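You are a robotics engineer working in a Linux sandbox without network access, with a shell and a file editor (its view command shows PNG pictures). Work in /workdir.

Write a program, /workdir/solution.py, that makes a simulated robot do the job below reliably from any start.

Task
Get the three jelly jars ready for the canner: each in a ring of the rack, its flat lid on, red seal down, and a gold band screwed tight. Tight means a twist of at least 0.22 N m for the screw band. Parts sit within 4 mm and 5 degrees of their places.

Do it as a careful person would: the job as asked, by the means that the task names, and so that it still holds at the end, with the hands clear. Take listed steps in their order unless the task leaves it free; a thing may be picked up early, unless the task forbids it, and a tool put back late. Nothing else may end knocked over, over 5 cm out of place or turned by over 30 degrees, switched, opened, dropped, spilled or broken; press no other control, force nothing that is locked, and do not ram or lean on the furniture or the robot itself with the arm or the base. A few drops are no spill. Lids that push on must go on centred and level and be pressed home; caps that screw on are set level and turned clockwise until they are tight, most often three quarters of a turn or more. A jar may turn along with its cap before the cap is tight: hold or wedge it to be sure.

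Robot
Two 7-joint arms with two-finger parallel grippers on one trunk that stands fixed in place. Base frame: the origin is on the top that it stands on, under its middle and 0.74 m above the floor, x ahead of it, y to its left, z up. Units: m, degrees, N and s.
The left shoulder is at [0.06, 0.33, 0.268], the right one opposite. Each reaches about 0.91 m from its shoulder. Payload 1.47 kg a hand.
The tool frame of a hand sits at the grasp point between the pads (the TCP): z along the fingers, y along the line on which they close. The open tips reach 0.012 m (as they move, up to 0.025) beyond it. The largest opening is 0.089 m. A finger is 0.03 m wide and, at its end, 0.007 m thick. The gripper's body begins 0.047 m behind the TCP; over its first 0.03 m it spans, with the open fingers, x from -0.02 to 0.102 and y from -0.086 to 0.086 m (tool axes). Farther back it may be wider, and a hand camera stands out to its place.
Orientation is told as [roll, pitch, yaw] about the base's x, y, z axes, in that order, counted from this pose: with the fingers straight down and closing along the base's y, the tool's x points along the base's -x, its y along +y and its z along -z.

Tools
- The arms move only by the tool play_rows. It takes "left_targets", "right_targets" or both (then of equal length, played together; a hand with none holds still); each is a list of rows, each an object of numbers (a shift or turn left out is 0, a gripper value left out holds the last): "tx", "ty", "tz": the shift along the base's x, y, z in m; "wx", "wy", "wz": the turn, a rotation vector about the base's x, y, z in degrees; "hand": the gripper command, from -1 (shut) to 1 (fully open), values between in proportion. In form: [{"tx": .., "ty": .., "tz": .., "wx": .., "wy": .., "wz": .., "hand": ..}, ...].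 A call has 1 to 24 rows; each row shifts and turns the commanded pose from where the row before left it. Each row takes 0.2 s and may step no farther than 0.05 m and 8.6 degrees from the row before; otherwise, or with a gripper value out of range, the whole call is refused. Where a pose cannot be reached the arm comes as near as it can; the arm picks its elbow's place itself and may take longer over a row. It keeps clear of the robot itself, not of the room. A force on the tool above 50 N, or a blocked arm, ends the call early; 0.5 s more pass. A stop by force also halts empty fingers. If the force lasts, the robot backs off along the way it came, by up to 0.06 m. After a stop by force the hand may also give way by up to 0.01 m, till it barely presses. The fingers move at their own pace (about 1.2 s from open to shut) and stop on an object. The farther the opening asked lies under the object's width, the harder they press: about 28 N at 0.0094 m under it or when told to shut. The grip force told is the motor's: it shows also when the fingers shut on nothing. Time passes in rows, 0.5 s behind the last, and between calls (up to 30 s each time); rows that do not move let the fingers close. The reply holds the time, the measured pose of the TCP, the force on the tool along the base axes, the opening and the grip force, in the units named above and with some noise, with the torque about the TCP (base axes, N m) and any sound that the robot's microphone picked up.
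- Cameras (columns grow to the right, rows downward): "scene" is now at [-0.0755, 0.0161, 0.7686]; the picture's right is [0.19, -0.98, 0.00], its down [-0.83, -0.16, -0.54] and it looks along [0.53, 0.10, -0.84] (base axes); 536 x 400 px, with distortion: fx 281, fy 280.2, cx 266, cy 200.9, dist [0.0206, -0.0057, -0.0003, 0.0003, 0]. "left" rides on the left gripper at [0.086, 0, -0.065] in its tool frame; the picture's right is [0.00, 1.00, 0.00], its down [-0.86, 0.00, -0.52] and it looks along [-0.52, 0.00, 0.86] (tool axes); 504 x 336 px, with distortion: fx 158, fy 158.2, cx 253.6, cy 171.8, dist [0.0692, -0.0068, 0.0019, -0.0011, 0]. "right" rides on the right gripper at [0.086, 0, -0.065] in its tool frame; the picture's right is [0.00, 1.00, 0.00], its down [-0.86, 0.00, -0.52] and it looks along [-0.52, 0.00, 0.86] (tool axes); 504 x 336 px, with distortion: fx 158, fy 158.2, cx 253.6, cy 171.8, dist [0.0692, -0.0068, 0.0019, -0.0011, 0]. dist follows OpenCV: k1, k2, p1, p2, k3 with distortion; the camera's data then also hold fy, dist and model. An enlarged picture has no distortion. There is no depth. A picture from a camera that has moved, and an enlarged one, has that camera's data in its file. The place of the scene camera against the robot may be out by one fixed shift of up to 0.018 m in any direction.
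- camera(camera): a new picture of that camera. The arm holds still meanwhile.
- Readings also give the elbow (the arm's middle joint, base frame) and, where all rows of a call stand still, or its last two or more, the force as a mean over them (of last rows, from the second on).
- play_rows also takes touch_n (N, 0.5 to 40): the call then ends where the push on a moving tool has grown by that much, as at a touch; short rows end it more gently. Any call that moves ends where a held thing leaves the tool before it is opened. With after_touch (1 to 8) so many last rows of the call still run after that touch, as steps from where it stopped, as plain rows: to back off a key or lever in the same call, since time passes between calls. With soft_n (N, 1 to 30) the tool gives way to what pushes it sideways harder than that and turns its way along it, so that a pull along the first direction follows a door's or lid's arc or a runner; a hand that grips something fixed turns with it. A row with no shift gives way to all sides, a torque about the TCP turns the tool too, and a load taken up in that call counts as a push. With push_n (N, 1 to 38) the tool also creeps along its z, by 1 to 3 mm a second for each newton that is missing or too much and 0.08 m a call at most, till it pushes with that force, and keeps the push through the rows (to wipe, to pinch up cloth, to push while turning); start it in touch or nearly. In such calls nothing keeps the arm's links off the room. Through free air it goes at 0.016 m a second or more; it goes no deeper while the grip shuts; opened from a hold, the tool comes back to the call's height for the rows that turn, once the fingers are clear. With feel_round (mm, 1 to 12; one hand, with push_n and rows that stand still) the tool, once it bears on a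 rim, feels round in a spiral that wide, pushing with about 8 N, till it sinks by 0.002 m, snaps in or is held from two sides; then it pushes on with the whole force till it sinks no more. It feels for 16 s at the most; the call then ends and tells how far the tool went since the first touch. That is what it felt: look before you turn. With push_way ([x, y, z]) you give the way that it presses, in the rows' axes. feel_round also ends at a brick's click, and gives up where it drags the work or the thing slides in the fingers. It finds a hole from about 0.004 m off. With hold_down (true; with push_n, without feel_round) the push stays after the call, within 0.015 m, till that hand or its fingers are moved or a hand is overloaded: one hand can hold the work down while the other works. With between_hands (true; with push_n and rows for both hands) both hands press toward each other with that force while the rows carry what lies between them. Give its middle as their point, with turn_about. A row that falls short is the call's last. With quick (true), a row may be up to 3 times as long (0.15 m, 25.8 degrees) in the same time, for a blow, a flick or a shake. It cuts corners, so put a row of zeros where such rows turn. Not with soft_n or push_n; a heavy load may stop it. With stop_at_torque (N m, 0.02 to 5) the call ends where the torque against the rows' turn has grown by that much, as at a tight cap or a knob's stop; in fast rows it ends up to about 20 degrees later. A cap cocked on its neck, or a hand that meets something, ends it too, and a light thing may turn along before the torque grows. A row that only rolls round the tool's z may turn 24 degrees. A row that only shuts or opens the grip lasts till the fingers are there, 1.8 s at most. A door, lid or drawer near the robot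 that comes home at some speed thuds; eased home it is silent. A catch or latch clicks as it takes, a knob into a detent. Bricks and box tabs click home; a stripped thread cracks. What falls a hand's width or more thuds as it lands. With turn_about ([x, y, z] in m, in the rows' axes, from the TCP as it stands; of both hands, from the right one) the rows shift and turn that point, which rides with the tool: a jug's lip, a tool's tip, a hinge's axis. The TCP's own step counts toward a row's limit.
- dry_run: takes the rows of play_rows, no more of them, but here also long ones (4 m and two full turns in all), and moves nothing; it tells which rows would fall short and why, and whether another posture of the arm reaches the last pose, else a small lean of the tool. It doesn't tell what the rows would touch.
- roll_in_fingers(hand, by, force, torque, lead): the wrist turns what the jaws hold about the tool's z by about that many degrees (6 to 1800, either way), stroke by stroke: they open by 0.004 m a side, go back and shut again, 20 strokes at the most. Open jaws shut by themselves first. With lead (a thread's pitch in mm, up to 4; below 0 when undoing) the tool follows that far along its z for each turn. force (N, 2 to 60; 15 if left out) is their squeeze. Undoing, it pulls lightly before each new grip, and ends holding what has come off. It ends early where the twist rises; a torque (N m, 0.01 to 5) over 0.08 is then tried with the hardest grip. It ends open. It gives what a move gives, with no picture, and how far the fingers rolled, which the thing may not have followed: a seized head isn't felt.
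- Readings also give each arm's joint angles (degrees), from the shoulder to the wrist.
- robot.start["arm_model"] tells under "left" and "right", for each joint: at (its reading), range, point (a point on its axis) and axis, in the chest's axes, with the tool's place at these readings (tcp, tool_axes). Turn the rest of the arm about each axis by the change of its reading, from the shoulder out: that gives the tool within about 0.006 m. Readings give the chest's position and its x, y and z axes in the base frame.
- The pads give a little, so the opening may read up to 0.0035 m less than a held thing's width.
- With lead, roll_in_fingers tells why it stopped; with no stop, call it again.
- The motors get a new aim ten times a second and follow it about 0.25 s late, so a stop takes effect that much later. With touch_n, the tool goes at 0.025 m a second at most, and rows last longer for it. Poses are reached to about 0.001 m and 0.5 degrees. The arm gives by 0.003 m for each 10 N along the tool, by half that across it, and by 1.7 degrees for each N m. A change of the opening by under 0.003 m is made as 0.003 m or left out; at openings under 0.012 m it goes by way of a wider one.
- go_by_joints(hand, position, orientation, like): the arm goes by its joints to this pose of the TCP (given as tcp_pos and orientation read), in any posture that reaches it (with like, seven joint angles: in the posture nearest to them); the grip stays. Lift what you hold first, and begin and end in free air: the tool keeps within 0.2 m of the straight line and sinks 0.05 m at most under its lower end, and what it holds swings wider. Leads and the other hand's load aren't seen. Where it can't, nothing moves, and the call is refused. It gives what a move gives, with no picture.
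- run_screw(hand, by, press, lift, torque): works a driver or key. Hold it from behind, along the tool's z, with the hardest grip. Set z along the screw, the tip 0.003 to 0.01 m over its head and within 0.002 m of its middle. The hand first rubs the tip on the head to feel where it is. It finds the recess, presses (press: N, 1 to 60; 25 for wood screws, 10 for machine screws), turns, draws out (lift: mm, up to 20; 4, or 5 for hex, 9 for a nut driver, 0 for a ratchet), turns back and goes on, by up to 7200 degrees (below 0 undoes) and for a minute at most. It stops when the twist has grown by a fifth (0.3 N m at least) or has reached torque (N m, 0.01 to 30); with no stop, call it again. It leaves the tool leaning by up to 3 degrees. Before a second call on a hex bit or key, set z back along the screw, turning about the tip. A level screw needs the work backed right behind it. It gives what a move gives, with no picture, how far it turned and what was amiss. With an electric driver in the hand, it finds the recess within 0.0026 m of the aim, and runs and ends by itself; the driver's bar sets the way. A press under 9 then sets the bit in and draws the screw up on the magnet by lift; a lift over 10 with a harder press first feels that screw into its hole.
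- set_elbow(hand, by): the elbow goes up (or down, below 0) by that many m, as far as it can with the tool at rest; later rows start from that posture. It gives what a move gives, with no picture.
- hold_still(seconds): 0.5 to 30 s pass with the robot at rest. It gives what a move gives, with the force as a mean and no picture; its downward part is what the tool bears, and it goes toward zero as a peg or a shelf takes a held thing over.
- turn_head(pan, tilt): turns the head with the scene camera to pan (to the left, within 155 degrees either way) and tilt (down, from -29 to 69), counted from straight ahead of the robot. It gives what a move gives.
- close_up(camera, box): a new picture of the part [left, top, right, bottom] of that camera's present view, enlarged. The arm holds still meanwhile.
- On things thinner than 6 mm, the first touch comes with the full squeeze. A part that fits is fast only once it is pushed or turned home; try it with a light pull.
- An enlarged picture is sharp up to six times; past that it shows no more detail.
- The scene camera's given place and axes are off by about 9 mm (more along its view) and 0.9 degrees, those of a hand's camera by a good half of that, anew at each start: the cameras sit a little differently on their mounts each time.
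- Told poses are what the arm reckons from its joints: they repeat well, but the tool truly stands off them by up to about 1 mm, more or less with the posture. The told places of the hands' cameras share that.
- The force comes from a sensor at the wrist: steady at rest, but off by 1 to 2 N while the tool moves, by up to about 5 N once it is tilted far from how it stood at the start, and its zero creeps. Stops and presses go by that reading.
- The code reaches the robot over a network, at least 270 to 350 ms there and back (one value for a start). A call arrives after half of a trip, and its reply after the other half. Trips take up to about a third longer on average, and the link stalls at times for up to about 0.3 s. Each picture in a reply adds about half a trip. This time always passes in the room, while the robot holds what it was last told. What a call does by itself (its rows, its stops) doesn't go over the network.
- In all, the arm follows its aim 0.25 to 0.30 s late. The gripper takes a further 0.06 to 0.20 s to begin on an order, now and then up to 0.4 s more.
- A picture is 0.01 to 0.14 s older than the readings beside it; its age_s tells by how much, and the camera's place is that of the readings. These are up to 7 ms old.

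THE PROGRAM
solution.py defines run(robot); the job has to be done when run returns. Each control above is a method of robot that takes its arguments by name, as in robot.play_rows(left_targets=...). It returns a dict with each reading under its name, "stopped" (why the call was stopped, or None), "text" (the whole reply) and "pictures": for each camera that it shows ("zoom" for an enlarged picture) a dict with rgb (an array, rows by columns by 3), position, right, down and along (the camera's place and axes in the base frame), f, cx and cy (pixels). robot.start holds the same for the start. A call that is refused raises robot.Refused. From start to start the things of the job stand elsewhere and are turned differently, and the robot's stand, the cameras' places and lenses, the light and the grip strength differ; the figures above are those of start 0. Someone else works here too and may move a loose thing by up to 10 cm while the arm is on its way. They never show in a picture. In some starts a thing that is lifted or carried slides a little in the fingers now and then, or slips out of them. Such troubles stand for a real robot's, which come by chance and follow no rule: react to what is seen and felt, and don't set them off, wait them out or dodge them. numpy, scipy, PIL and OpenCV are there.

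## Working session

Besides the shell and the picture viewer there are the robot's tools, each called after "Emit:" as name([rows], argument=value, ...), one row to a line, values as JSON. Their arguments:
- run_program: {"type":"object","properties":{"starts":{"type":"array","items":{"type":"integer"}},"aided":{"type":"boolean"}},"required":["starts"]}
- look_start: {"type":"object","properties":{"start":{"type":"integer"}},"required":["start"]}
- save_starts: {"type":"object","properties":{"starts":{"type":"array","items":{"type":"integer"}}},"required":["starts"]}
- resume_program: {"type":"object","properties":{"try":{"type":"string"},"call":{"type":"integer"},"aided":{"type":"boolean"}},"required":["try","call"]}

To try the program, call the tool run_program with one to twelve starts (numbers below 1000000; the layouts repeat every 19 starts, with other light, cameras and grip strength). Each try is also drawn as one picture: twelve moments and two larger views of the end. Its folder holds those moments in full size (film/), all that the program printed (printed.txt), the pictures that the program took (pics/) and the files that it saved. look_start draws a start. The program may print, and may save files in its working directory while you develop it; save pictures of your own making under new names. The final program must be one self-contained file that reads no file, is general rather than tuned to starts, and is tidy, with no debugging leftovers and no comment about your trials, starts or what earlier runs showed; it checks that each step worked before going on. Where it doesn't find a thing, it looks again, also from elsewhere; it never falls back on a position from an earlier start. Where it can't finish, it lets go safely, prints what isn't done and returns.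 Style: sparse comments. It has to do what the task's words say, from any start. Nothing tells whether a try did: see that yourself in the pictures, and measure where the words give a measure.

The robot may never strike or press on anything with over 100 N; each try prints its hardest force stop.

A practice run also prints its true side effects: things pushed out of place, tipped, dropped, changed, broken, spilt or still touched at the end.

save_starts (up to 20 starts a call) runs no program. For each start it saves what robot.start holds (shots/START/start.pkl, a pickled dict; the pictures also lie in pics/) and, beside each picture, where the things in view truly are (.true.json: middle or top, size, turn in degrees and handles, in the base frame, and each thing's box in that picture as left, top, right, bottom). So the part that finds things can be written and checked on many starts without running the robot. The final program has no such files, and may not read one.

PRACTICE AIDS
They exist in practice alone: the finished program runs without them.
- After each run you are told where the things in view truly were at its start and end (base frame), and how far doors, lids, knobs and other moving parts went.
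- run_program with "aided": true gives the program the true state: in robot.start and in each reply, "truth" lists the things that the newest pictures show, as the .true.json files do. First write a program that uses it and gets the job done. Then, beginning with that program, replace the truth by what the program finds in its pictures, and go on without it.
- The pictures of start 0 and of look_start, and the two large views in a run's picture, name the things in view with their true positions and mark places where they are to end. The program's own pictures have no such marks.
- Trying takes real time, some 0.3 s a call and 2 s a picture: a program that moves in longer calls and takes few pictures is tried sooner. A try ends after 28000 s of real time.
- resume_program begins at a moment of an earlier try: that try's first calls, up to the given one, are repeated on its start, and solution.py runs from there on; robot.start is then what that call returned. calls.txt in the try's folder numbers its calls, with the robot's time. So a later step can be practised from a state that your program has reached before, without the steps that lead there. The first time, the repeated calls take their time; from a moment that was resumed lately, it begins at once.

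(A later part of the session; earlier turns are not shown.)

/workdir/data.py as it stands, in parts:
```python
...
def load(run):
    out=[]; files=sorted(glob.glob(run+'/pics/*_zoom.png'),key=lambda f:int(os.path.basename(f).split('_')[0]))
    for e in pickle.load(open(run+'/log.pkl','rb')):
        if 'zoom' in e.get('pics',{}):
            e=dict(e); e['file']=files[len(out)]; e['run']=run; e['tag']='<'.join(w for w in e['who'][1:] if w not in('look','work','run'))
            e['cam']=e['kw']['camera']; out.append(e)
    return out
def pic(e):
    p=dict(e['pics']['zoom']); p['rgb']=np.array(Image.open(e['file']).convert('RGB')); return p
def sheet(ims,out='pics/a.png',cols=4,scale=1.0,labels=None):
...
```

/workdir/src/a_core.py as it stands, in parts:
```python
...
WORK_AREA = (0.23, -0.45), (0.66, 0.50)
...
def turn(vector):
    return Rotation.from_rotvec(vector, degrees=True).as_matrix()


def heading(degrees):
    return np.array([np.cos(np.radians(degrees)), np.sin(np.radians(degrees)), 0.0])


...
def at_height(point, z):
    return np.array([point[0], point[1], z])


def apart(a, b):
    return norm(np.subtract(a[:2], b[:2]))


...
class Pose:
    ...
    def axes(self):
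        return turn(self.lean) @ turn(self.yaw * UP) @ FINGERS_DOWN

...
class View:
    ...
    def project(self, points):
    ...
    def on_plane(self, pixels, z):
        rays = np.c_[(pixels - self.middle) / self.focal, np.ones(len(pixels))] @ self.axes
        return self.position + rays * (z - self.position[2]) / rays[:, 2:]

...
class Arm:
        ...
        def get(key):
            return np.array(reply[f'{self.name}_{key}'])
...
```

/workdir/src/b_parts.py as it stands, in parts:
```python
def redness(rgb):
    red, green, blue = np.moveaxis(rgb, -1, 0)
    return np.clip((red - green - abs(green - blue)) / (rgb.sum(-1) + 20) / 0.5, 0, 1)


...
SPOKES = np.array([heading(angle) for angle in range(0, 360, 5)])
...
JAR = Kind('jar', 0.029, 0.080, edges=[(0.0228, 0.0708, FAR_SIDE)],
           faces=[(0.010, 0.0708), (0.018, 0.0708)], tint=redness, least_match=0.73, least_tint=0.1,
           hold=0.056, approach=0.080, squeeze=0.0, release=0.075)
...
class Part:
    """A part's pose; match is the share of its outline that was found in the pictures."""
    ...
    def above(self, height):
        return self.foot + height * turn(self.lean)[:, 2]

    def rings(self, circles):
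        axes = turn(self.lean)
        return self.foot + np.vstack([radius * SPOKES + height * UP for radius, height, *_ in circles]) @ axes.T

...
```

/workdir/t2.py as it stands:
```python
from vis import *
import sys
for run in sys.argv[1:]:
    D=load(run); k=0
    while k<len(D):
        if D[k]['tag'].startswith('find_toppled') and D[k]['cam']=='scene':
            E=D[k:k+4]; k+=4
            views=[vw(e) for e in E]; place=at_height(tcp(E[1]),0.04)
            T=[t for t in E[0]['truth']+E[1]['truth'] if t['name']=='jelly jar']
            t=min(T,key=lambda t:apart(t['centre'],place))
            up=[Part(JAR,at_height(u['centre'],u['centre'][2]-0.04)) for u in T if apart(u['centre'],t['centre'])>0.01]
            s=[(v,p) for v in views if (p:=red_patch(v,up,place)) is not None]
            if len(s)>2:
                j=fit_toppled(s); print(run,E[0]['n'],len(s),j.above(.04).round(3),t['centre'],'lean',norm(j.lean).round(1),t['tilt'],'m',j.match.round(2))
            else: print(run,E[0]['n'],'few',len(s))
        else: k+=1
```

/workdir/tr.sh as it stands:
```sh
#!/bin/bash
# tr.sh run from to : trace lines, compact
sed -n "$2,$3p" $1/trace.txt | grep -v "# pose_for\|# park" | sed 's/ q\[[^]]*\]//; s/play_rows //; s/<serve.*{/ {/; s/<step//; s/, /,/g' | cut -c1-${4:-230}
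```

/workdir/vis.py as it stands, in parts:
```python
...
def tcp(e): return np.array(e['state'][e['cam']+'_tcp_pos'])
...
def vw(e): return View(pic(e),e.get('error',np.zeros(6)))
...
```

```bash
cd /workdir; for r in runs/025_start2; do grep -n "STEP\|TROUBLE\|find_toppled ->\|way_to_stand_up\|stand_up ->" $r/trace.txt | grep -v "# serve TROUBLE" | sed 's/, /,/g' | cut -c1-210 | head -70; done
```

```text
1:   # STEP at call 0 [(None,False),(None,False),(None,False)]
35:   # way_to_stand_up -> None
72:   # deliver TROUBLE x
75:   # STEP at call 44 [(None,False),(None,False),(None,False)]
81:   # way_to_stand_up -> None
95:   # fetch TROUBLE a jar is no longer where it was seen
98:   # STEP at call 52 [(None,False),(None,False),(None,False)]
108:58 close_up scene<views_from_head<find_toppled<way_to_stand_up 
109:59 close_up scene<find_toppled<way_to_stand_up<step 
110:60 go_by_joints swing<find_toppled<way_to_stand_up<step  t106.9 l [0.5507,0.0326,0.1905] [0.2,-0.1,80.1] F[0.2,0.2,0.1] T[-0.03,0.02,0.0] w0.08 g0.1 q[43,22,-14,95,6,64,-73]  
112:61 close_up look<find_toppled<way_to_stand_up<step 
113:62 go_by_joints swing<find_toppled<way_to_stand_up<step  t111.5 l [0.5512,0.0318,0.1904] [0.1,-0.1,-180.0] F[0.0,0.3,0.4] T[-0.06,0.01,-0.01] w0.08 g0.0 q[46,23,-18,95,8,64,26]  
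115:63 close_up look<find_toppled<way_to_stand_up<step 
116:64 go_by_joints swing<find_toppled<way_to_stand_up<step  t115.1 l [0.5508,0.0322,0.1899] [0.1,-0.2,-80.1] F[0.4,0.2,0.1] T[-0.04,0.06,0.0] w0.08 g0.0 q[46,22,-18,95,7,63,126]  
118:65 close_up look<find_toppled<way_to_stand_up<step 
119:   # find_toppled -> <jar [503.4,22.1,57.4] lean[-28.9,89.0] m1.00>
120:   # way_to_stand_up -> [left <pose [550.8,37.6,57.3] yaw198 lean[-9.0,29.0]> <pose [530.8,102.9,61.8] yaw75 lean[-61.0,16.0]>]
123:   # stand_up TROUBLE the left arm was stopped: stopped (left hand): the arm was blocked (upper arm on something outside); the commanded pose is now the measured one
125:   # STEP at call 66 [(None,False),(None,False),(None,False)]
133:71 close_up scene<views_from_head<find_toppled<way_to_stand_up 
134:72 close_up scene<find_toppled<way_to_stand_up<step 
135:73 go_by_joints swing<find_toppled<way_to_stand_up<step  t135.6 l [0.5497,0.0341,0.1907] [0.0,0.1,50.2] F[0.0,0.6,-0.1] T[-0.09,0.0,0.0] w0.08 g0.1 q[45,22,-16,95,7,64,-103]  ['hardest press of base,trunk o
137:74 close_up look<find_toppled<way_to_stand_up<step 
138:75 go_by_joints swing<find_toppled<way_to_stand_up<step  t140.1 l [0.5495,0.0326,0.1901] [0.1,0.0,149.9] F[0.2,0.4,-0.2] T[-0.06,0.04,0.0] w0.08 g0.0 q[46,22,-17,95,7,64,-4]  ['hardest press of base,trunk o
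140:76 close_up look<find_toppled<way_to_stand_up<step 
141:77 go_by_joints swing<find_toppled<way_to_stand_up<step  t144.0 l [0.5495,0.0328,0.1899] [0.2,0.0,-110.0] F[-0.2,0.3,0.2] T[-0.04,-0.03,0.01] w0.08 g0.1 q[45,22,-17,95,7,63,97]  ['hardest press of base,trun
143:78 close_up look<find_toppled<way_to_stand_up<step 
144:   # find_toppled -> <jar [503.2,22.0,56.6] lean[-28.5,87.7] m0.94>
145:   # way_to_stand_up -> None
158:   # fetch TROUBLE a jar is no longer where it was seen
161:   # STEP at call 83 [(None,False),(None,False),(None,False)]
171:90 close_up scene<views_from_head<find_toppled<way_to_stand_up 
172:91 close_up scene<find_toppled<way_to_stand_up<step 
173:92 go_by_joints swing<find_toppled<way_to_stand_up<step  t173.6 l [0.5525,0.0348,0.1909] [0.0,-0.2,65.2] F[0.2,0.2,0.1] T[-0.04,0.01,0.0] w0.08 g0.0 q[43,22,-14,95,6,64,-88]  ['hardest press of base,trunk o
175:93 close_up look<find_toppled<way_to_stand_up<step 
176:94 go_by_joints swing<find_toppled<way_to_stand_up<step  t178.2 l [0.5521,0.034,0.19] [0.0,-0.1,164.8] F[0.1,0.3,-0.1] T[-0.04,0.03,0.0] w0.08 g0.0 q[44,22,-15,95,6,64,12]  ['hardest press of base,trunk or 
178:95 close_up look<find_toppled<way_to_stand_up<step 
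179:96 go_by_joints swing<find_toppled<way_to_stand_up<step  t181.9 l [0.5522,0.0339,0.19] [0.1,-0.1,-94.9] F[0.4,0.1,0.0] T[-0.01,0.06,0.0] w0.08 g0.0 q[45,22,-16,95,7,64,112]  ['hardest press of base,trunk or
181:97 close_up look<find_toppled<way_to_stand_up<step 
182:   # find_toppled -> <jar [503.3,22.1,57.1] lean[-28.8,88.5] m0.98>
183:   # way_to_stand_up -> None
188:   # inspect TROUBLE the right arm cannot reach [0.39  0.133 0.19 ]
189:   # check TROUBLE the right arm cannot reach [0.39  0.133 0.19 ]
192:   # STEP at call 100 [(None,False),(None,False),(None,False)]
201:106 close_up scene<views_from_head<find_toppled<way_to_stand_up 
202:107 close_up scene<find_toppled<way_to_stand_up<step 
203:108 go_by_joints swing<find_toppled<way_to_stand_up<step  t212.6 l [0.5529,0.035,0.1906] [0.2,-0.1,80.1] F[0.4,0.1,-0.6] T[-0.03,0.05,0.01] w0.08 g0.0 q[43,22,-15,94,6,64,-73]  ['hardest press of base,trunk
205:109 close_up look<find_toppled<way_to_stand_up<step 
206:110 go_by_joints swing<find_toppled<way_to_stand_up<step  t217.2 l [0.5528,0.0342,0.19] [0.2,-0.1,-180.0] F[0.4,0.2,-0.4] T[-0.03,0.08,0.0] w0.08 g0.0 q[44,23,-16,95,7,64,26]  ['hardest press of base,trunk 
208:111 close_up look<find_toppled<way_to_stand_up<step 
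209:112 go_by_joints swing<find_toppled<way_to_stand_up<step  t220.9 l [0.553,0.0343,0.1903] [0.0,-0.1,-80.0] F[0.3,-0.2,-0.4] T[0.03,0.05,0.0] w0.08 g0.0 q[45,22,-16,95,7,64,126]  ['hardest press of base,trunk
211:113 close_up look<find_toppled<way_to_stand_up<step 
212:   # find_toppled -> <jar [503.4,22.1,57.1] lean[-28.8,88.7] m1.00>
213:   # way_to_stand_up -> None
254:   # deliver TROUBLE the right arm cannot reach [0.425 0.07  0.16 ]
259:   # STEP at call 130 [(None,False),(None,False),(None,False)]
270:137 close_up scene<views_from_head<find_toppled<way_to_stand_up 
271:138 close_up scene<find_toppled<way_to_stand_up<step 
272:139 go_by_joints swing<find_toppled<way_to_stand_up<step  t278.5 l [0.5516,0.0337,0.1895] [0.0,-0.1,50.0] F[0.6,0.2,0.0] T[-0.04,0.09,0.0] w0.08 g0.1 q[43,22,-14,95,6,63,-103]  ['hardest press of base,trunk
274:140 close_up look<find_toppled<way_to_stand_up<step 
275:141 go_by_joints swing<find_toppled<way_to_stand_up<step  t282.3 l [0.5518,0.0343,0.1901] [-0.1,-0.1,149.9] F[0.1,0.3,-0.2] T[-0.06,0.01,0.0] w0.08 g0.0 q[46,23,-18,95,7,64,-4]  ['hardest press of base,trun
277:142 close_up look<find_toppled<way_to_stand_up<step 
278:143 go_by_joints swing<find_toppled<way_to_stand_up<step  t285.9 l [0.5523,0.0345,0.19] [0.0,-0.1,-109.7] F[0.3,0.1,-0.4] T[-0.02,0.06,0.0] w0.08 g0.1 q[45,22,-17,95,7,64,96]  ['hardest press of base,trunk 
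280:144 close_up look<find_toppled<way_to_stand_up<step 
281:   # find_toppled -> <jar [503.2,21.9,56.4] lean[-28.9,87.4] m0.92>
282:   # way_to_stand_up -> None
295:   # STEP at call 148 [(None,False),('jar',False),(None,False)]
305:154 close_up scene<views_from_head<find_toppled<way_to_stand_up 
306:155 close_up scene<find_toppled<way_to_stand_up<step 
307:156 go_by_joints swing<find_toppled<way_to_stand_up<step  t308.2 l [0.5501,0.0344,0.1885] [0.2,0.0,49.8] F[0.3,0.2,-0.5] T[-0.03,0.05,0.0] w0.08 g0.2 q[45,22,-16,95,7,64,-104]  ['hardest press of base,trunk
```

```bash
cd /workdir; r=runs/025_start2; sed -n '121,124p;135p;185,188p;250,254p' $r/trace.txt | sed 's/, /,/g' | cut -c1-420; grep -n "other arm" $r/trace.txt | head -2 | cut -c1-400; grep -o "hardest press[^]]*" $r/trace.txt | sort | uniq -c; python3 - <<'E'
import pickle
s=pickle.load(open('shots/0/start.pkl','rb')) if __import__('os').path.exists('shots/0/start.pkl') else None
if s: 
    import numpy as np
    for k,v in s['arm_model']['left'].items(): print(k,np.round(v,3).tolist())
E
```

```text
   # park right -> None
66 go_by_joints swing<close_in<stand_up<step  t125.7 l [0.5934,0.0603,0.2008] [-3.1,-26.9,-148.5] F[-0.2,-0.3,-0.6] T[-0.01,0.0,-0.01] w0.08 g0.0 q[43,60,-61,49,62,115,35] stopped (left hand): the arm was blocked (upper arm on something outside); the commanded p ['the left upper arm leant on something,up to 57 N','hardest press of base,trunk or arm so far: 56 N','stops so far: 1']
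   # stand_up TROUBLE the left arm was stopped: stopped (left hand): the arm was blocked (upper arm on something outside); the commanded pose is now the measured one
   # recover -> None
73 go_by_joints swing<find_toppled<way_to_stand_up<step  t135.6 l [0.5497,0.0341,0.1907] [0.0,0.1,50.2] F[0.0,0.6,-0.1] T[-0.09,0.0,0.0] w0.08 g0.1 q[45,22,-16,95,7,64,-103]  ['hardest press of base,trunk or arm so far: 56 N','stops so far: 1']
98 play_rows move<reach<travel<swing {} t194.3 r [0.3887,0.083,0.1963] [-0.1,-0.3,134.5] F[0.1,0.5,-0.1] T[-0.07,0.01,0.0] w0.08 g0.0 q[49,12,3,107,0,61,97]  ['right hand out of reach,approached as far as the arm can: row 18 (row 18: the arm would meet the other arm; short by 0.024 m and 7.0 degrees)','hardest press of base,trunk or arm so far: 56 N','stops so far: 1']
99 play_rows move<reach<travel<swing {} t195.4 r [0.3887,0.0827,0.1963] [-0.1,-0.3,134.6] F[0.1,0.1,-0.1] T[-0.02,0.02,0.0] w0.08 g0.0 q[49,12,3,107,0,61,97]  ['right hand out of reach,approached as far as the arm can: row 1 (row 1: the arm would meet the other arm; short by 0.025 m and 7.0 degrees)','hardest press of base,trunk or arm so far: 56 N','stops so far: 1']
100 play_rows move<reach<travel<swing {} t196.6 r [0.3887,0.0827,0.1963] [-0.1,-0.3,134.6] F[-0.1,-0.1,-0.1] T[0.0,0.0,0.0] w0.08 g0.0 q[49,12,3,107,0,61,97]  ['right hand out of reach,approached as far as the arm can: row 1 (row 1: the arm would meet the other arm; short by 0.025 m and 7.0 degrees)','hardest press of base,trunk or arm so far: 56 N','stops so far: 1']
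   # inspect TROUBLE the right arm cannot reach [0.39  0.133 0.19 ]
128 play_rows move<reach<let_go<deliver {} t260.6 r [0.4255,0.0708,0.1262] [0.0,0.1,-70.0] F[0.0,0.2,-0.3] T[-0.03,0.02,-0.01] w0.0749 g0.0 q[51,20,-4,108,2,52,-64]  ['right hand out of reach,approached as far as the arm can: row 1 (row 1: the arm would meet the other arm; short by 0.033 m and 0.0 degrees)','hardest press of base,trunk or arm so far: 56 N','stops so far: 1']
        jar [0.425,0.071,0.06] y173.0 t0
129 play_rows move<reach<let_go<deliver {} t261.7 r [0.4255,0.0708,0.1262] [0.0,0.1,-70.0] F[-0.2,0.2,-0.2] T[-0.02,0.0,-0.01] w0.0749 g0.1 q[51,20,-4,108,2,52,-64]  ['right hand out of reach,approached as far as the arm can: row 1 (row 1: the arm would meet the other arm; short by 0.034 m and 0.0 degrees)','hardest press of base,trunk or arm so far: 56 N','stops so far: 1']
        jar [0.425,0.071,0.06] y173.0 t0
   # deliver TROUBLE the right arm cannot reach [0.425 0.07  0.16 ]
185:98 play_rows move<reach<travel<swing {} t194.3 r [0.3887, 0.083, 0.1963] [-0.1, -0.3, 134.5] F[0.1, 0.5, -0.1] T[-0.07, 0.01, 0.0] w0.08 g0.0 q[49, 12, 3, 107, 0, 61, 97]  ['right hand out of reach, approached as far as the arm can: row 18 (row 18: the arm would meet the other arm; short by 0.024 m and 7.0 degrees)', 'hardest press of base, trunk or arm so far: 56 N', 'stops so far: 1']
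186:99 play_rows move<reach<travel<swing {} t195.4 r [0.3887, 0.0827, 0.1963] [-0.1, -0.3, 134.6] F[0.1, 0.1, -0.1] T[-0.02, 0.02, 0.0] w0.08 g0.0 q[49, 12, 3, 107, 0, 61, 97]  ['right hand out of reach, approached as far as the arm can: row 1 (row 1: the arm would meet the other arm; short by 0.025 m and 7.0 degrees)', 'hardest press of base, trunk or arm so far: 56 N', 'stops so far: 1']
     48 hardest press of base, trunk or arm so far: 56 N', 'stops so far: 1'
      5 hardest press of base, trunk or arm so far: 56 N', 'stops so far: 2'
     53 hardest press of base, trunk or arm so far: 56 N', 'stops so far: 3'
    275 hardest press of base, trunk or arm so far: 56 N', 'stops so far: 4, the hardest at 53 N'
at [41.34, -21.87, -6.97, 119.72, -2.59, 81.99, -144.78]
range [[-175.0, 175.0], [-116.0, 118.0], [-175.0, 175.0], [-3.0, 181.0], [-175.0, 175.0], [-95.0, 178.0], [-175.0, 175.0]]
point [[0.06, 0.33, 0.0], [0.06, 0.33, 0.0], [-0.022, 0.402, 0.272], [0.019, 0.375, 0.291], [0.306, 0.176, 0.32], [0.306, 0.176, 0.32], [0.368, 0.132, 0.224]]
axis [[0.0, 0.0, -1.0], [0.66, 0.751, 0.0], [0.28, -0.246, -0.928], [0.571, 0.82, -0.045], [-0.809, 0.571, 0.139], [0.577, 0.817, -0.0], [-0.0, 0.001, 1.0]]Traceback (most recent call last):
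  File "<stdin>", line 5, in <module>
    return _wrapfunc(a, 'round', decimals=decimals, out=out)
    return _wrapit(obj, method, *args, **kwds)
    result = getattr(arr, method)(*args, **kwds)
numpy._core._exceptions._UFuncOutputCastingError: Cannot cast ufunc 'multiply' output from dtype('float64') to dtype('bool') with casting rule 'same_kind'
```

View /workdir/runs/025_start2/film.png

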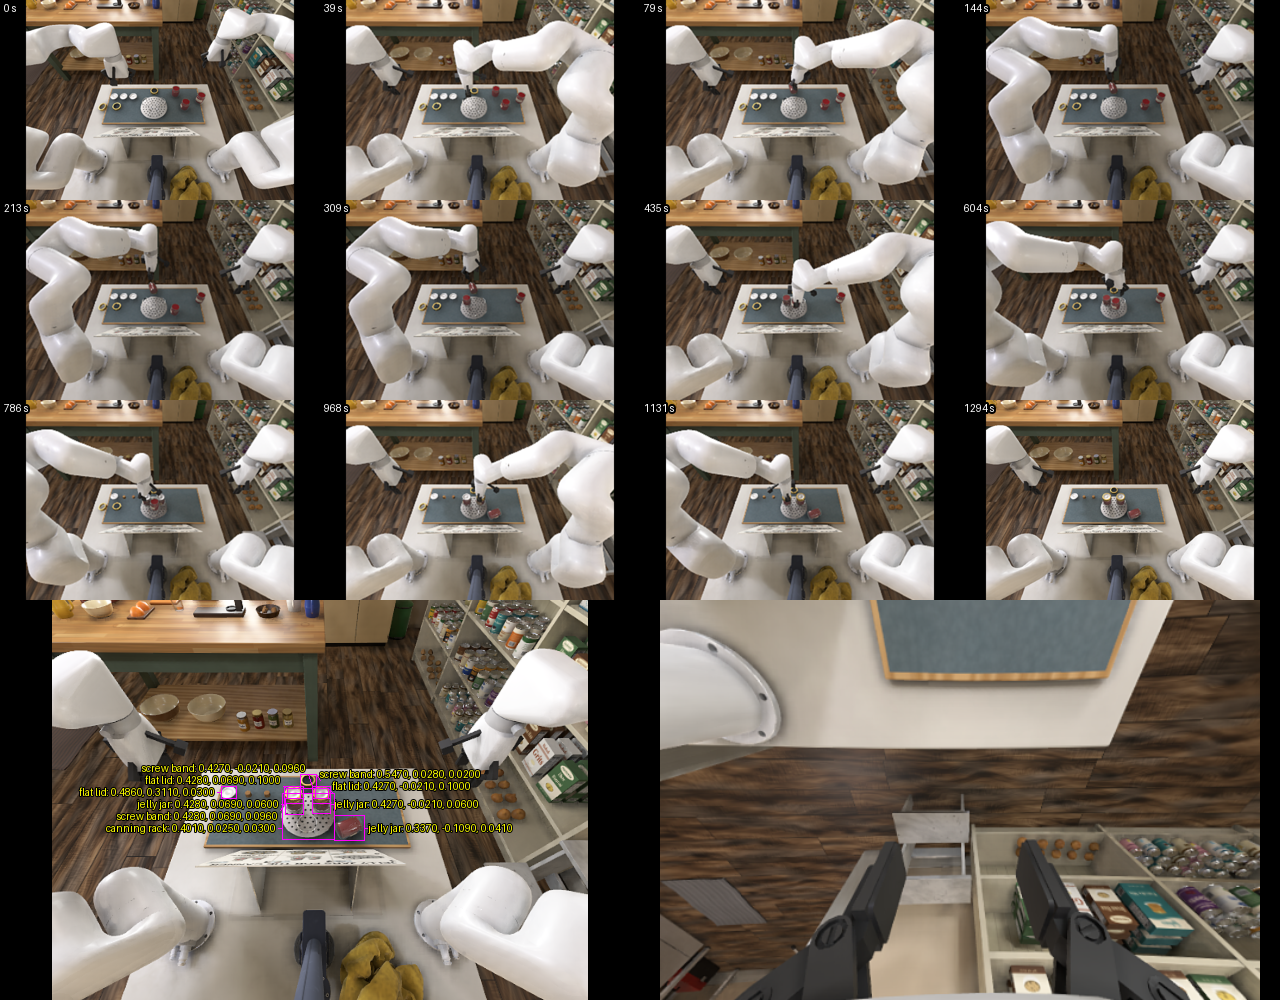

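```bash
cd /workdir; for r in runs/025_start2 runs/025_start17 runs/025_start1; do echo $r; for n in $(grep -n "^[0-9].*held thing left" $r/trace.txt | cut -d: -f1); do ./tr.sh $r $((n-5)) $((n+2)) 250; echo; done; done; python3 - <<'E'
import pickle,glob,numpy as np
Q=[]
for r in sorted(glob.glob('/workdir/runs/02[0-3]_*')+glob.glob('/workdir/runs/01[89]_*')):
    try: L=pickle.load(open(r+'/log.pkl','rb'))
    except Exception: continue
    for e in L:
        for h in ('left','right'):
            if e['state']: Q.append(e['state'][h+'_joint angles']+list(e['state'][h+'_elbow']))
Q=np.array(Q); print(len(Q)); print(Q.min(0)); print(Q.max(0)); print(np.percentile(Q,[1,99],axis=0).round(2))
E
```

```text
runs/025_start2
320 move<fetch {'touch_n': 4} t642.0 r [0.4521,-0.2929,0.0676] [0.0,0.0,129.9] F[-0.4,0.0,-0.4] T[0.01,-0.03,0.0] w0.08 g0.1  ['hardest press of base,trunk or arm so far: 56 N','stops so far: 4,the hardest at 53 N']
        jar [0.453,-0.294,0.052] y-129.0 t0
321 grip<fetch {} t644.4 r [0.4522,-0.2928,0.0678] [0.0,0.0,129.9] F[0.3,0.1,-0.7] T[0.0,-0.03,0.0] w0.0576 g23.6  ['hardest press of base,trunk or arm so far: 56 N','stops so far: 4,the hardest at 53 N']
        jar [0.453,-0.294,0.052] y-129.0 t0
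   # fetch right -> <jar [451.8,-293.7,11.6] lean[0.0,0.0] m0.89>
322 move<reach<travel<_dropper {} t646.4 r [0.4526,-0.2932,0.1361] [-0.1,0.0,129.8] F[-0.4,0.1,-0.5] T[0.0,-0.04,-0.02] w0.023 g1.2 stopped in row 5 (right hand): the held thing left the tool; the commanded pose is now the ['hardest press of base,tru
        jar [0.448,-0.298,0.052] y-129.0 t0
   # deliver TROUBLE the right arm was stopped: stopped in row 5 (right hand): the held thing left the tool; the commanded pose is now the measured one

runs/025_start17
35 move<fetch {'touch_n': 4} t58.7 r [0.402,-0.1665,0.0669] [0.1,-0.2,-149.9] F[0.0,-0.1,0.1] T[0.02,0.0,0.0] w0.08 g0.1  
        jar [0.402,-0.165,0.052] y166.0 t0
36 grip<fetch {} t61.3 r [0.4022,-0.1663,0.0672] [-0.1,-0.1,-150.2] F[0.0,0.2,0.2] T[0.0,0.07,0.0] w0.0572 g27.7  
        jar [0.402,-0.166,0.052] y166.0 t0
   # fetch right -> <jar [401.6,-166.3,11.3] lean[-0.0,-0.0] m0.93>
37 move<reach<travel<_dropper {} t63.1 r [0.4023,-0.1657,0.1237] [0.1,0.3,-149.9] F[0.1,-0.5,0.3] T[0.07,0.0,-0.01] w0.0132 g1.7 stopped in row 5 (right hand): the held thing left the tool; the commanded pose is now the 
        jar [0.403,-0.167,0.052] y165.0 t0
   # deliver TROUBLE the right arm was stopped: stopped in row 5 (right hand): the held thing left the tool; the commanded pose is now the measured one

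runs/025_start1
        jar [0.5,-0.2,0.052] y-78.0 t0
63 grip<fetch {} t108.3 r [0.5007,-0.1996,0.0686] [0.4,0.1,129.8] F[-0.5,-0.3,0.8] T[0.08,-0.05,0.01] w0.057 g27.8  
        jar [0.501,-0.199,0.052] y-78.0 t0
   # fetch right -> <jar [500.9,-199.4,12.9] lean[-0.0,0.0] m0.86>
64 move<reach<travel<carry {} t112.3 r [0.4538,-0.0256,0.1278] [0.3,-0.1,130.0] F[-1.2,-2.9,3.7] T[-0.17,0.18,0.14] w0.0224 g27.7 stopped in row 14 (right hand): the held thing left the tool; the commanded pose is now th 
        jar [0.442,-0.016,0.072] y-94.0 t46
   # deliver TROUBLE the right arm was stopped: stopped in row 14 (right hand): the held thing left the tool; the commanded pose is now the measured one

14102
[-7.440e+01 -5.600e+01 -1.203e+02  8.020e+01 -5.340e+01  1.560e+01
 -1.616e+02 -8.300e-02 -4.989e-01  4.602e-01]
[145.9     44.1     99.5    174.3    154.      87.4    153.2      0.254
   0.5051   0.5662]
[[ 2.070e+01 -4.340e+01 -4.530e+01  1.060e+02 -2.910e+01  2.620e+01
  -1.164e+02 -4.000e-02 -4.800e-01  5.100e-01]
 [ 6.870e+01  2.070e+01  1.800e+01  1.613e+02  1.506e+02  7.870e+01
   1.516e+02  1.700e-01  4.800e-01  5.700e-01]]
```

```bash
cd /workdir; for r in runs/025_start1 runs/025_start17; do echo $r; grep "STEP\|fetch TROUBLE\|find_toppled ->\|way_to_stand_up -> \[\|stand_up \(->\|TROUBLE\)\|next_pair jar" $r/trace.txt | sed 's/, /,/g; s/\[(.*//' | cut -c1-150 | head -36; done; python3 t2.py runs/025_start1 runs/025_start17 runs/025_start14 runs/025_start2 | awk '!s[$1 $(NF-7) $(NF-6) $(NF-2)]++'
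```

```text
runs/025_start1
   # STEP at call 0 
   # way_to_stand_up -> None
   # next_pair jar -> [seat1 <jar [382.0,-117.5,12.0] lean[0.0,0.0] m0.96>]
   # STEP at call 42 
   # find_toppled -> None
   # way_to_stand_up -> None
   # next_pair jar -> [seat1 <jar [500.5,-199.0,12.0] lean[0.0,0.0] m0.96>]
   # STEP at call 66 
   # way_to_stand_up -> None
   # next_pair jar -> [seat1 <jar [467.5,-4.0,12.0] lean[0.0,0.0] m0.78>]
   # STEP at call 76 
   # way_to_stand_up -> None
   # next_pair jar -> [seat1 <jar [467.5,-4.0,12.0] lean[0.0,0.0] m0.78>]
   # fetch TROUBLE a jar is no longer where it was seen
   # STEP at call 87 
   # way_to_stand_up -> None
   # next_pair jar -> [seat1 <jar [467.5,-4.0,12.0] lean[0.0,0.0] m0.78>]
   # fetch TROUBLE a jar is no longer where it was seen
   # STEP at call 100 
   # way_to_stand_up -> None
   # next_pair jar -> [seat1 <jar [467.5,-4.0,12.0] lean[0.0,0.0] m0.78>]
   # fetch TROUBLE a jar is no longer where it was seen
   # STEP at call 110 
   # find_toppled -> None
   # way_to_stand_up -> None
   # next_pair jar -> [seat1 <jar [470.0,-85.0,12.0] lean[0.0,0.0] m0.95>]
   # fetch TROUBLE a jar is no longer where it was seen
   # STEP at call 128 
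   # way_to_stand_up -> None
   # next_pair jar -> [seat2 <jar [390.0,-139.0,12.0] lean[0.0,0.0] m0.96>]
   # STEP at call 148 
   # find_toppled -> <jar [277.6,-89.5,40.8] lean[80.2,38.6] m0.70>
   # way_to_stand_up -> None
   # next_pair jar -> [seat2 <jar [318.5,-256.5,12.0] lean[0.0,0.0] m0.97>]
   # STEP at call 179 
   # find_toppled -> <jar [277.7,-89.4,41.5] lean[81.8,39.6] m0.73>
runs/025_start17
   # STEP at call 0 
   # way_to_stand_up -> None
   # next_pair jar -> [seat1 <jar [404.0,-165.5,12.0] lean[0.0,0.0] m0.94>]
   # STEP at call 39 
   # way_to_stand_up -> None
   # next_pair jar -> [seat1 <jar [404.0,-167.5,12.0] lean[0.0,0.0] m0.95>]
   # STEP at call 63 
   # way_to_stand_up -> None
   # next_pair jar -> [seat2 <jar [516.0,-191.5,12.0] lean[0.0,0.0] m0.98>]
   # STEP at call 83 
   # way_to_stand_up -> None
   # next_pair jar -> [seat0 <jar [407.5,-12.0,12.0] lean[0.0,0.0] m0.93>]
   # fetch TROUBLE a jar is no longer where it was seen
   # STEP at call 91 
   # find_toppled -> None
   # way_to_stand_up -> None
   # next_pair jar -> [seat0 <jar [356.5,-262.5,12.0] lean[0.0,0.0] m0.96>]
   # STEP at call 119 
   # find_toppled -> None
   # way_to_stand_up -> None
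   # next_pair jar -> [seat0 <jar [407.5,-12.0,12.0] lean[0.0,0.0] m0.93>]
   # fetch TROUBLE a jar is no longer where it was seen
   # STEP at call 135 
   # find_toppled -> None
   # way_to_stand_up -> None
   # next_pair jar -> [seat0 <jar [406.5,-12.0,12.0] lean[0.0,0.0] m0.92>]
   # fetch TROUBLE a jar is no longer where it was seen
   # STEP at call 153 
   # find_toppled -> None
   # way_to_stand_up -> None
   # next_pair jar -> [seat0 <jar [407.5,-12.0,12.0] lean[0.0,0.0] m0.93>]
   # fetch TROUBLE a jar is no longer where it was seen
   # STEP at call 171 
   # find_toppled -> None
   # way_to_stand_up -> None
   # next_pair jar -> [seat0 <jar [406.5,-12.0,12.0] lean[0.0,0.0] m0.92>]
runs/025_start1 47 4 [ 0.444 -0.028  0.068] [0.44, -0.026, 0.071] lean 43.2 55 m 0.45awk: cmd. line:1: (FILENAME=- FNR=2) fatal: attempt to access field -3
```

```bash
cd /workdir; python3 t2.py runs/025_start1 runs/025_start17 runs/025_start14 runs/025_start2 2>&1 | sed 's/runs.025_//' | awk '{k=$1 $8 $9 $10 $11; if (c[k]++<2) print}' | head -30; python3 - <<'E'
from vis import *
ims=[];lab=[]
for run,n in (('runs/025_start1',47),('runs/025_start1',116),('runs/025_start17',96)):
    D=load(run); k=next(i for i,e in enumerate(D) if e['n']>=n-2 and e['tag'].startswith('find_toppled') and e['cam']=='scene')
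    for e in D[k:k+4]: ims.append(pic(e)['rgb']); lab.append(f"{run[9:]} {e['n']}")
sheet(ims,cols=4,scale=0.95,labels=lab)
E
```

```text
start1 47 4 [ 0.444 -0.028  0.068] [0.44, -0.026, 0.071] lean 43.2 55 m 0.45
start1 117 few 1
start1 153 4 [ 0.295 -0.125  0.041] [0.293, -0.126, 0.041] lean 89.0 90 m 0.7
start1 186 4 [ 0.295 -0.125  0.041] [0.293, -0.126, 0.041] lean 90.9 90 m 0.73
start1 227 4 [ 0.279 -0.106  0.041] [0.277, -0.106, 0.041] lean 90.3 90 m 0.67
start1 248 4 [ 0.279 -0.106  0.041] [0.277, -0.106, 0.041] lean 89.4 90 m 0.68
start17 98 few 1
start17 124 few 1
start14 47 4 [ 0.328 -0.23   0.041] [0.329, -0.231, 0.041] lean 88.8 90 m 0.88
start14 68 4 [ 0.368 -0.195  0.041] [0.369, -0.195, 0.041] lean 92.4 90 m 0.82
start14 178 4 [ 0.48  -0.155  0.042] [0.481, -0.156, 0.041] lean 91.7 90 m 0.85
start2 59 4 [0.541 0.034 0.055] [0.542, 0.035, 0.055] lean 93.5 93 m 1.0
start2 72 4 [0.541 0.034 0.055] [0.542, 0.035, 0.055] lean 92.2 93 m 0.94
start2 91 4 [0.541 0.034 0.055] [0.542, 0.035, 0.055] lean 93.1 93 m 0.98
start2 107 4 [0.541 0.034 0.055] [0.542, 0.035, 0.055] lean 93.2 93 m 1.0
start2 138 4 [0.541 0.034 0.055] [0.542, 0.035, 0.055] lean 92.6 93 m 0.92
start2 155 4 [0.541 0.034 0.055] [0.542, 0.035, 0.055] lean 92.6 93 m 0.92
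start2 181 4 [0.541 0.035 0.055] [0.542, 0.035, 0.055] lean 93.8 93 m 1.0
start2 232 few 1
start2 249 few 2
```

View /workdir/pics/a.png

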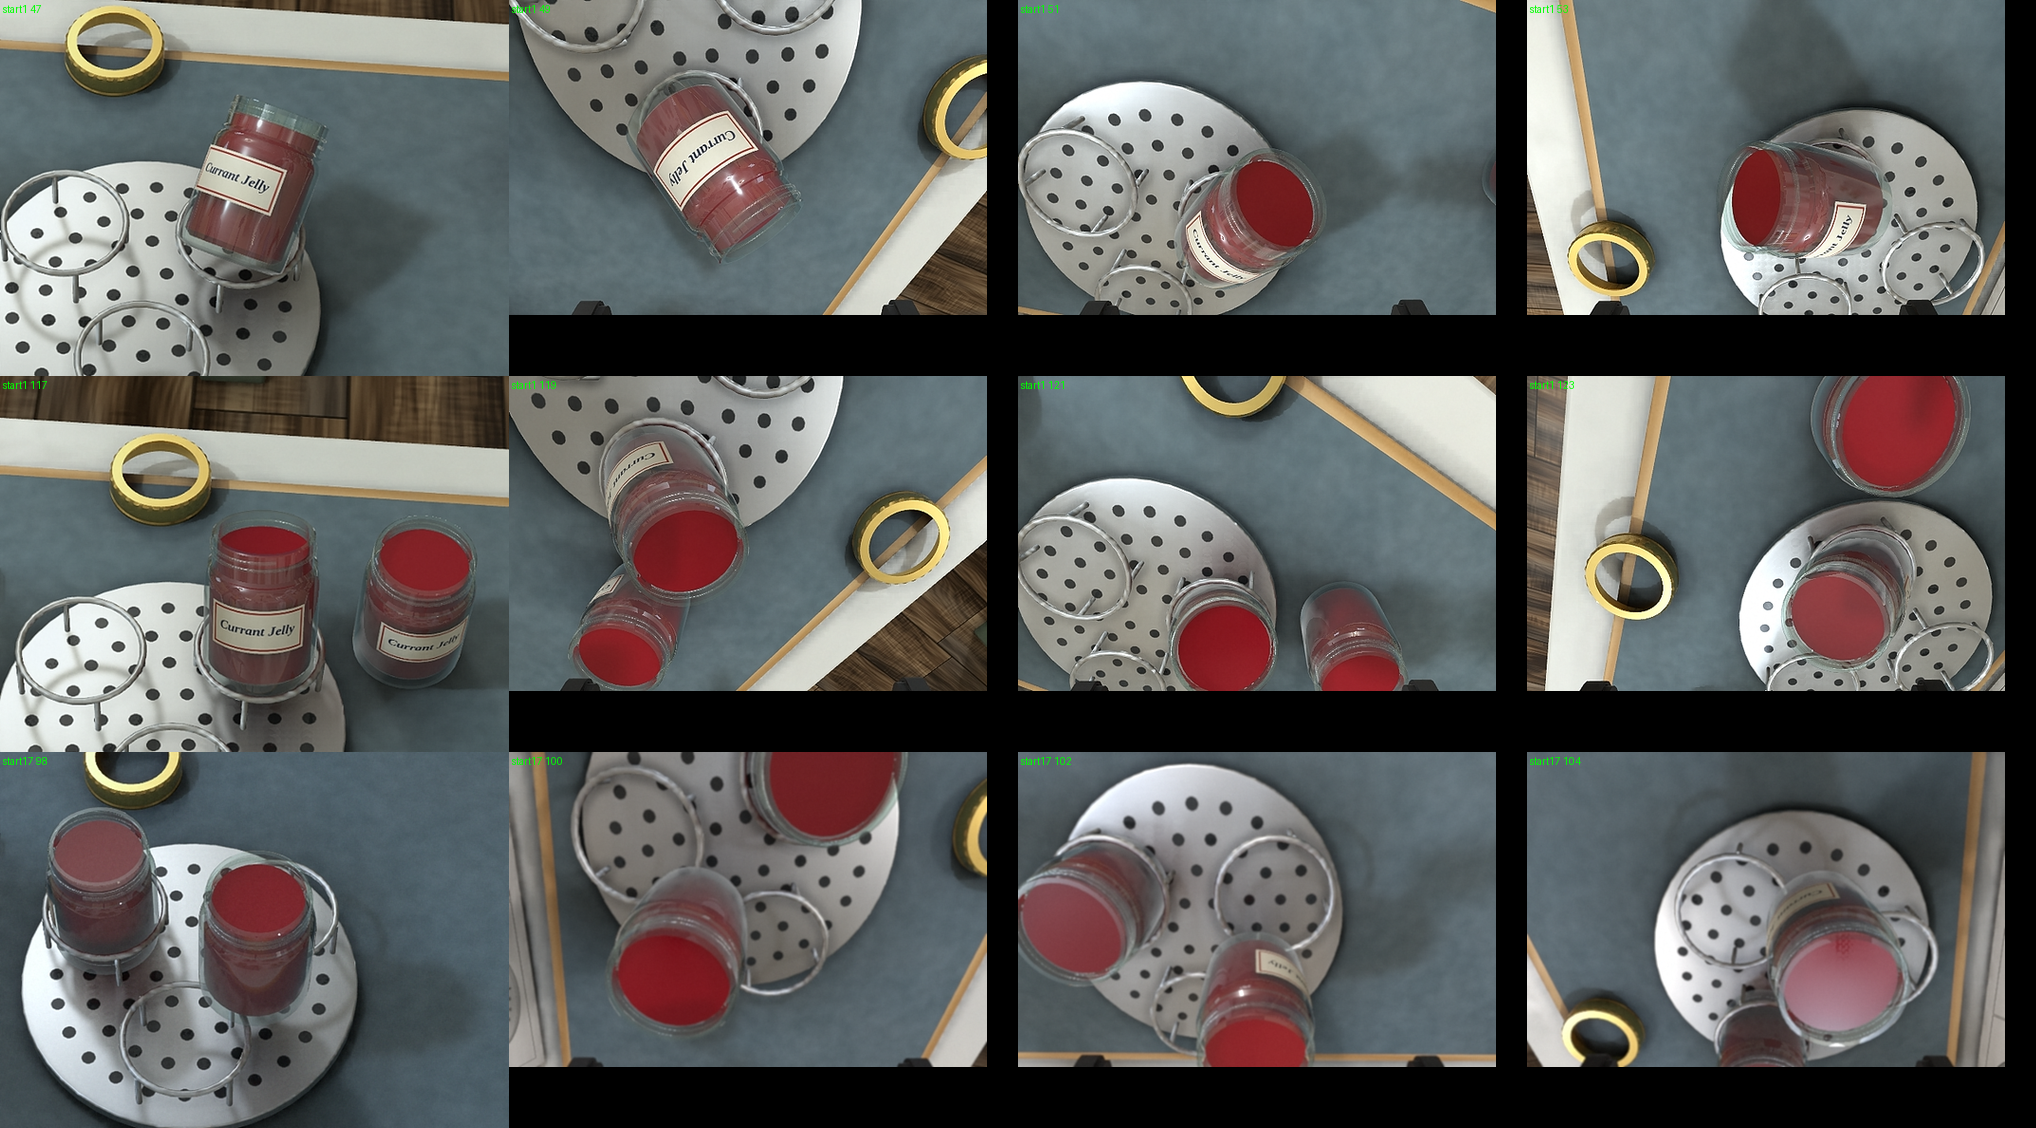

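```bash
cd /workdir; cat > src/b_toppled.py <<'E'
JELLY = [(0.0248, 0.007), (0.0255, 0.052), (0.0228, 0.0708)]
GLASS = [(0.031, 0.0), (0.031, 0.075)]
STRAY_LEVEL = 0.06


def red_patch(view, known):
    """The pixels round the largest red thing on the table that is none of the known jars, or None."""
    red = (redness(view.rgb.astype(np.float32)) > THR).astype(np.uint8)
    for jar in known:
        cv2.fillConvexPoly(red, cv2.convexHull(view.project(jar.rings(GLASS)).astype(np.int32)), 0)
    red = cv2.morphologyEx(cv2.morphologyEx(red, cv2.MORPH_OPEN, np.ones((3, 3))), cv2.MORPH_CLOSE, np.ones((9, 9)))
    patches = []
    for contour in cv2.findContours(red, cv2.RETR_EXTERNAL, cv2.CHAIN_APPROX_SIMPLE)[0]:
        points = view.on_plane(contour[:, 0], STRAY_LEVEL)[:, :2]
        if np.all((WORK_AREA[0] < points) & (points < WORK_AREA[1]), axis=1).mean() > 0.5:
            patches.append((cv2.contourArea(cv2.convexHull(points.astype(np.float32))), contour[:, 0]))
    area, patch = max(patches, key=lambda patch: patch[0], default=(0, None))
    return patch if area > 0.0012 else None


def fit_stray(sights):
    """The jar whose jelly covers the red patches of some (view, patch) pairs; its narrow end is the mouth."""
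    ways = SPOKES[::2, :2].T
    first = np.mean([view.on_plane(patch, STRAY_LEVEL).mean(0) for view, patch in sights], axis=0)

    def jar_of(x):
        lean = np.array([100 * x[3], 100 * x[4], 0])
        return Part(JAR, x[:3] - JAR.height / 2 * turn(lean)[:, 2], lean)

    def miss(x):
        """In mm. Glare, the label and other jars hide some of the jelly, so a patch that is too small counts less."""
        points = jar_of(x).rings(JELLY)
        gaps = np.concatenate([((view.project(points) @ ways).max(0) - (patch @ ways).max(0) - 0.3)
                               * 1000 * ((first - view.position) @ view.axes[2]) / view.focal[0] for view, patch in sights])
        return np.where(gaps > 0, SOFT * np.log1p(abs(gaps) / SOFT), gaps)

    leans = [np.zeros(3)] + [0.7 * heading(way) for way in range(0, 360, 45)]
    fits = [least_squares(miss, np.r_[first, lean[:2]], loss='soft_l1', x_scale=[0.01] * 3 + [0.3] * 2) for lean in leans]
    best = min(fits, key=lambda fit: fit.cost + 1e6 * (norm(fit.x[3:]) > 1.35))
    jar = jar_of(best.x)
    jar.match = np.mean(abs(best.fun) < 1.5)
    return jar
E
cat > t2.py <<'E'
import vis
from vis import *
import sys
cases=[]; seen={}
for run in sorted(glob.glob('runs/02[3-9]_*')):
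    try: D=load(run)
    except Exception: continue
    k=0
    while k<len(D):
        if D[k]['tag'].startswith(('find_toppled','find_stray')) and D[k]['cam']=='scene' and k+3<len(D) and all(e['cam']!='scene' for e in D[k+1:k+4]):
            E=D[k:k+4]; k+=4
            place=at_height(tcp(E[1]),0.04)
            T={tuple(t['centre']):t for e in E for t in e['truth'] if t['name']=='jelly jar'}.values()
            t=min(T,key=lambda t:apart(t['centre'],place))
            key=(run,tuple(np.round(t['centre'],2)))
            seen[key]=seen.get(key,0)+1
            if seen[key]>2: continue
            up=[Part(JAR,at_height(u['centre'],u['centre'][2]-0.04)) for u in T if apart(u['centre'],t['centre'])>0.02 and u['tilt']<10]
            cases.append((run,E[0]['n'],[vw(e) for e in E],up,t,sum(u['tilt']>10 and apart(u['centre'],t['centre'])>0.02 for u in T)))
        else: k+=1
def ev(c):
    run,n,views,up,t,o=c; out=f"{run[5:]:12s} {n:3d} tilt{t['tilt']:3.0f} z{t['centre'][2]} o{o}"
    for thr,soft in eval(sys.argv[1]):
        vis.THR,vis.SOFT=thr,soft
        s=[(v,p) for v in views if (p:=red_patch(v,up)) is not None]
        if len(s)>2:
            j=fit_stray(s); out+=f" | {len(s)} {norm(j.above(.04)-t['centre'])*1000:4.1f} {norm(j.lean)-t['tilt']:4.0f} m{j.match:.2f}"
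        else: out+=' | few              '
    return out
from multiprocessing import Pool
with Pool(2) as P:
    for l in P.map(ev,cases): print(l)
E
time python3 t2.py "[(0.15,1000),(0.15,1),(0.1,1),(0.06,1),(0.06,3)]"
```

```text
023_start15  105 tilt 90 z0.041 o0 | 4  1.6   -1 m0.96 | 4  1.5   -1 m0.99 | 4  1.4    0 m0.97 | 4  1.5    0 m0.92 | 4  1.5    1 m0.92
024_start1    48 tilt 90 z0.041 o0 | 4  0.6    1 m0.83 | 4  1.0    1 m0.89 | 4  1.0    0 m0.92 | 4  1.0    1 m0.92 | 4  0.9    1 m0.90
024_start1    60 tilt 90 z0.041 o0 | 4  0.6    1 m0.82 | 4  0.9    1 m0.92 | 4  1.0    0 m0.90 | 4  1.0    1 m0.90 | 4  0.8    0 m0.89
024_start14   47 tilt 90 z0.041 o0 | 4  0.9   -0 m0.90 | 4  0.8    0 m0.99 | 4  1.0    1 m0.99 | 4  1.0    2 m0.95 | 4  1.0    1 m0.95
024_start14   59 tilt 90 z0.041 o0 | 4  1.2    0 m0.81 | 4  1.0   -0 m0.94 | 4  0.9    0 m0.97 | 4  0.9    1 m0.95 | 4  0.8    1 m0.95
024_start17   63 tilt  0 z0.052 o0 | 4  5.9    1 m0.42 | 4  6.4    3 m0.71 | 4  6.3    2 m0.83 | 4  6.3    2 m0.86 | 4  5.7    2 m0.67
024_start17   75 tilt  0 z0.052 o0 | 4  6.8    5 m0.47 | 4  7.1    2 m0.73 | 4  8.1    2 m0.78 | 4  6.9    2 m0.89 | 4  6.4    2 m0.74
024_start2    47 tilt 90 z0.041 o0 | 4  1.5    0 m0.95 | 4  1.5   -0 m0.99 | 4  1.6   -1 m0.99 | 4  1.7   -1 m0.94 | 4  1.7   -1 m0.95
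024_start2    59 tilt 90 z0.041 o0 | 4  1.3    0 m0.93 | 4  1.3   -0 m0.98 | 4  1.3   -1 m0.98 | 4  1.4   -1 m0.94 | 4  1.4   -1 m0.94
025_start1    47 tilt 55 z0.071 o0 | 4  5.1   -9 m0.43 | 4  2.1   65 m0.74 | 4  2.3   65 m0.80 | 4  2.2   65 m0.76 | 4  2.3   65 m0.72
025_start1   117 tilt 24 z0.071 o0 | 4  6.5   -8 m0.32 | 4  8.2   -9 m0.48 | 4  4.2    2 m0.58 | 4  5.1    1 m0.62 | 4  4.5    1 m0.53
025_start1   153 tilt 90 z0.041 o1 | 4  2.1   -1 m0.63 | 4  1.5   -2 m0.85 | 4  2.1   -1 m0.96 | 4  2.3   -0 m0.99 | 4  2.2    0 m0.94
025_start1   186 tilt 90 z0.041 o1 | 4  2.3    1 m0.72 | 4  1.8   -1 m0.79 | 4  2.1    1 m0.90 | 4  2.3   -0 m0.97 | 4  2.2    1 m0.88
025_start1   227 tilt 90 z0.041 o1 | 4  2.0    0 m0.61 | 4  3.7   -8 m0.75 | 4  3.8   -9 m0.85 | 4  1.6    4 m0.96 | 4  1.7    3 m0.90
025_start1   248 tilt 90 z0.041 o1 | 4  1.9   -1 m0.63 | 4  1.4   -1 m0.80 | 4  1.5    1 m0.83 | 4  1.9    2 m0.96 | 4  1.8    2 m0.86
025_start14   47 tilt 90 z0.041 o0 | 4  1.1   -1 m0.84 | 4  0.9   -2 m0.94 | 4  0.9   -1 m0.91 | 4  1.0    0 m0.87 | 4  1.0    0 m0.85
025_start14   68 tilt 90 z0.041 o0 | 4  0.7    2 m0.78 | 4  0.9    3 m0.88 | 4  1.0    3 m0.88 | 4  1.2    4 m0.83 | 4  1.2    3 m0.83
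025_start14  178 tilt 90 z0.041 o0 | 4  1.4    2 m0.82 | 4  1.4    1 m0.99 | 4  1.6    1 m1.00 | 4  1.8    0 m0.99 | 4  1.7    0 m0.99
025_start17   98 tilt  1 z0.088 o0 | 4  2.8    2 m0.37 | 4  4.5    0 m0.58 | 4  4.7    0 m0.65 | 4  4.8    1 m0.67 | 4  3.8    2 m0.55
025_start17  124 tilt  1 z0.088 o1 | 4  3.6    0 m0.44 | 4  4.6    1 m0.62 | 4  5.2    1 m0.65 | 4  5.8    1 m0.67 | 4  4.9    1 m0.48
025_start2    59 tilt 93 z0.055 o0 | 4  0.8    0 m0.99 | 4  0.8    0 m1.00 | 4  0.9   -0 m0.99 | 4  1.0   -1 m0.94 | 4  1.0   -0 m0.94
025_start2    72 tilt 93 z0.055 o0 | 4  1.0   -1 m0.88 | 4  1.0   -1 m0.98 | 4  1.0   -1 m1.00 | 4  1.0   -1 m0.99 | 4  1.0   -1 m0.99
025_start2   232 tilt  0 z0.088 o0 | 4  2.1    2 m0.49 | 4  3.3    1 m0.55 | 4  4.0    1 m0.62 | 4  3.5    2 m0.60 | 4  2.8    2 m0.55
025_start2   249 tilt  0 z0.088 o0 | 4  2.3    1 m0.56 | 4  3.3    2 m0.67 | 4  3.3    1 m0.68 | 4  3.5    2 m0.69 | 4  3.0    2 m0.64
real	0m15.945s
user	0m30.246s
sys	0m0.239s
```

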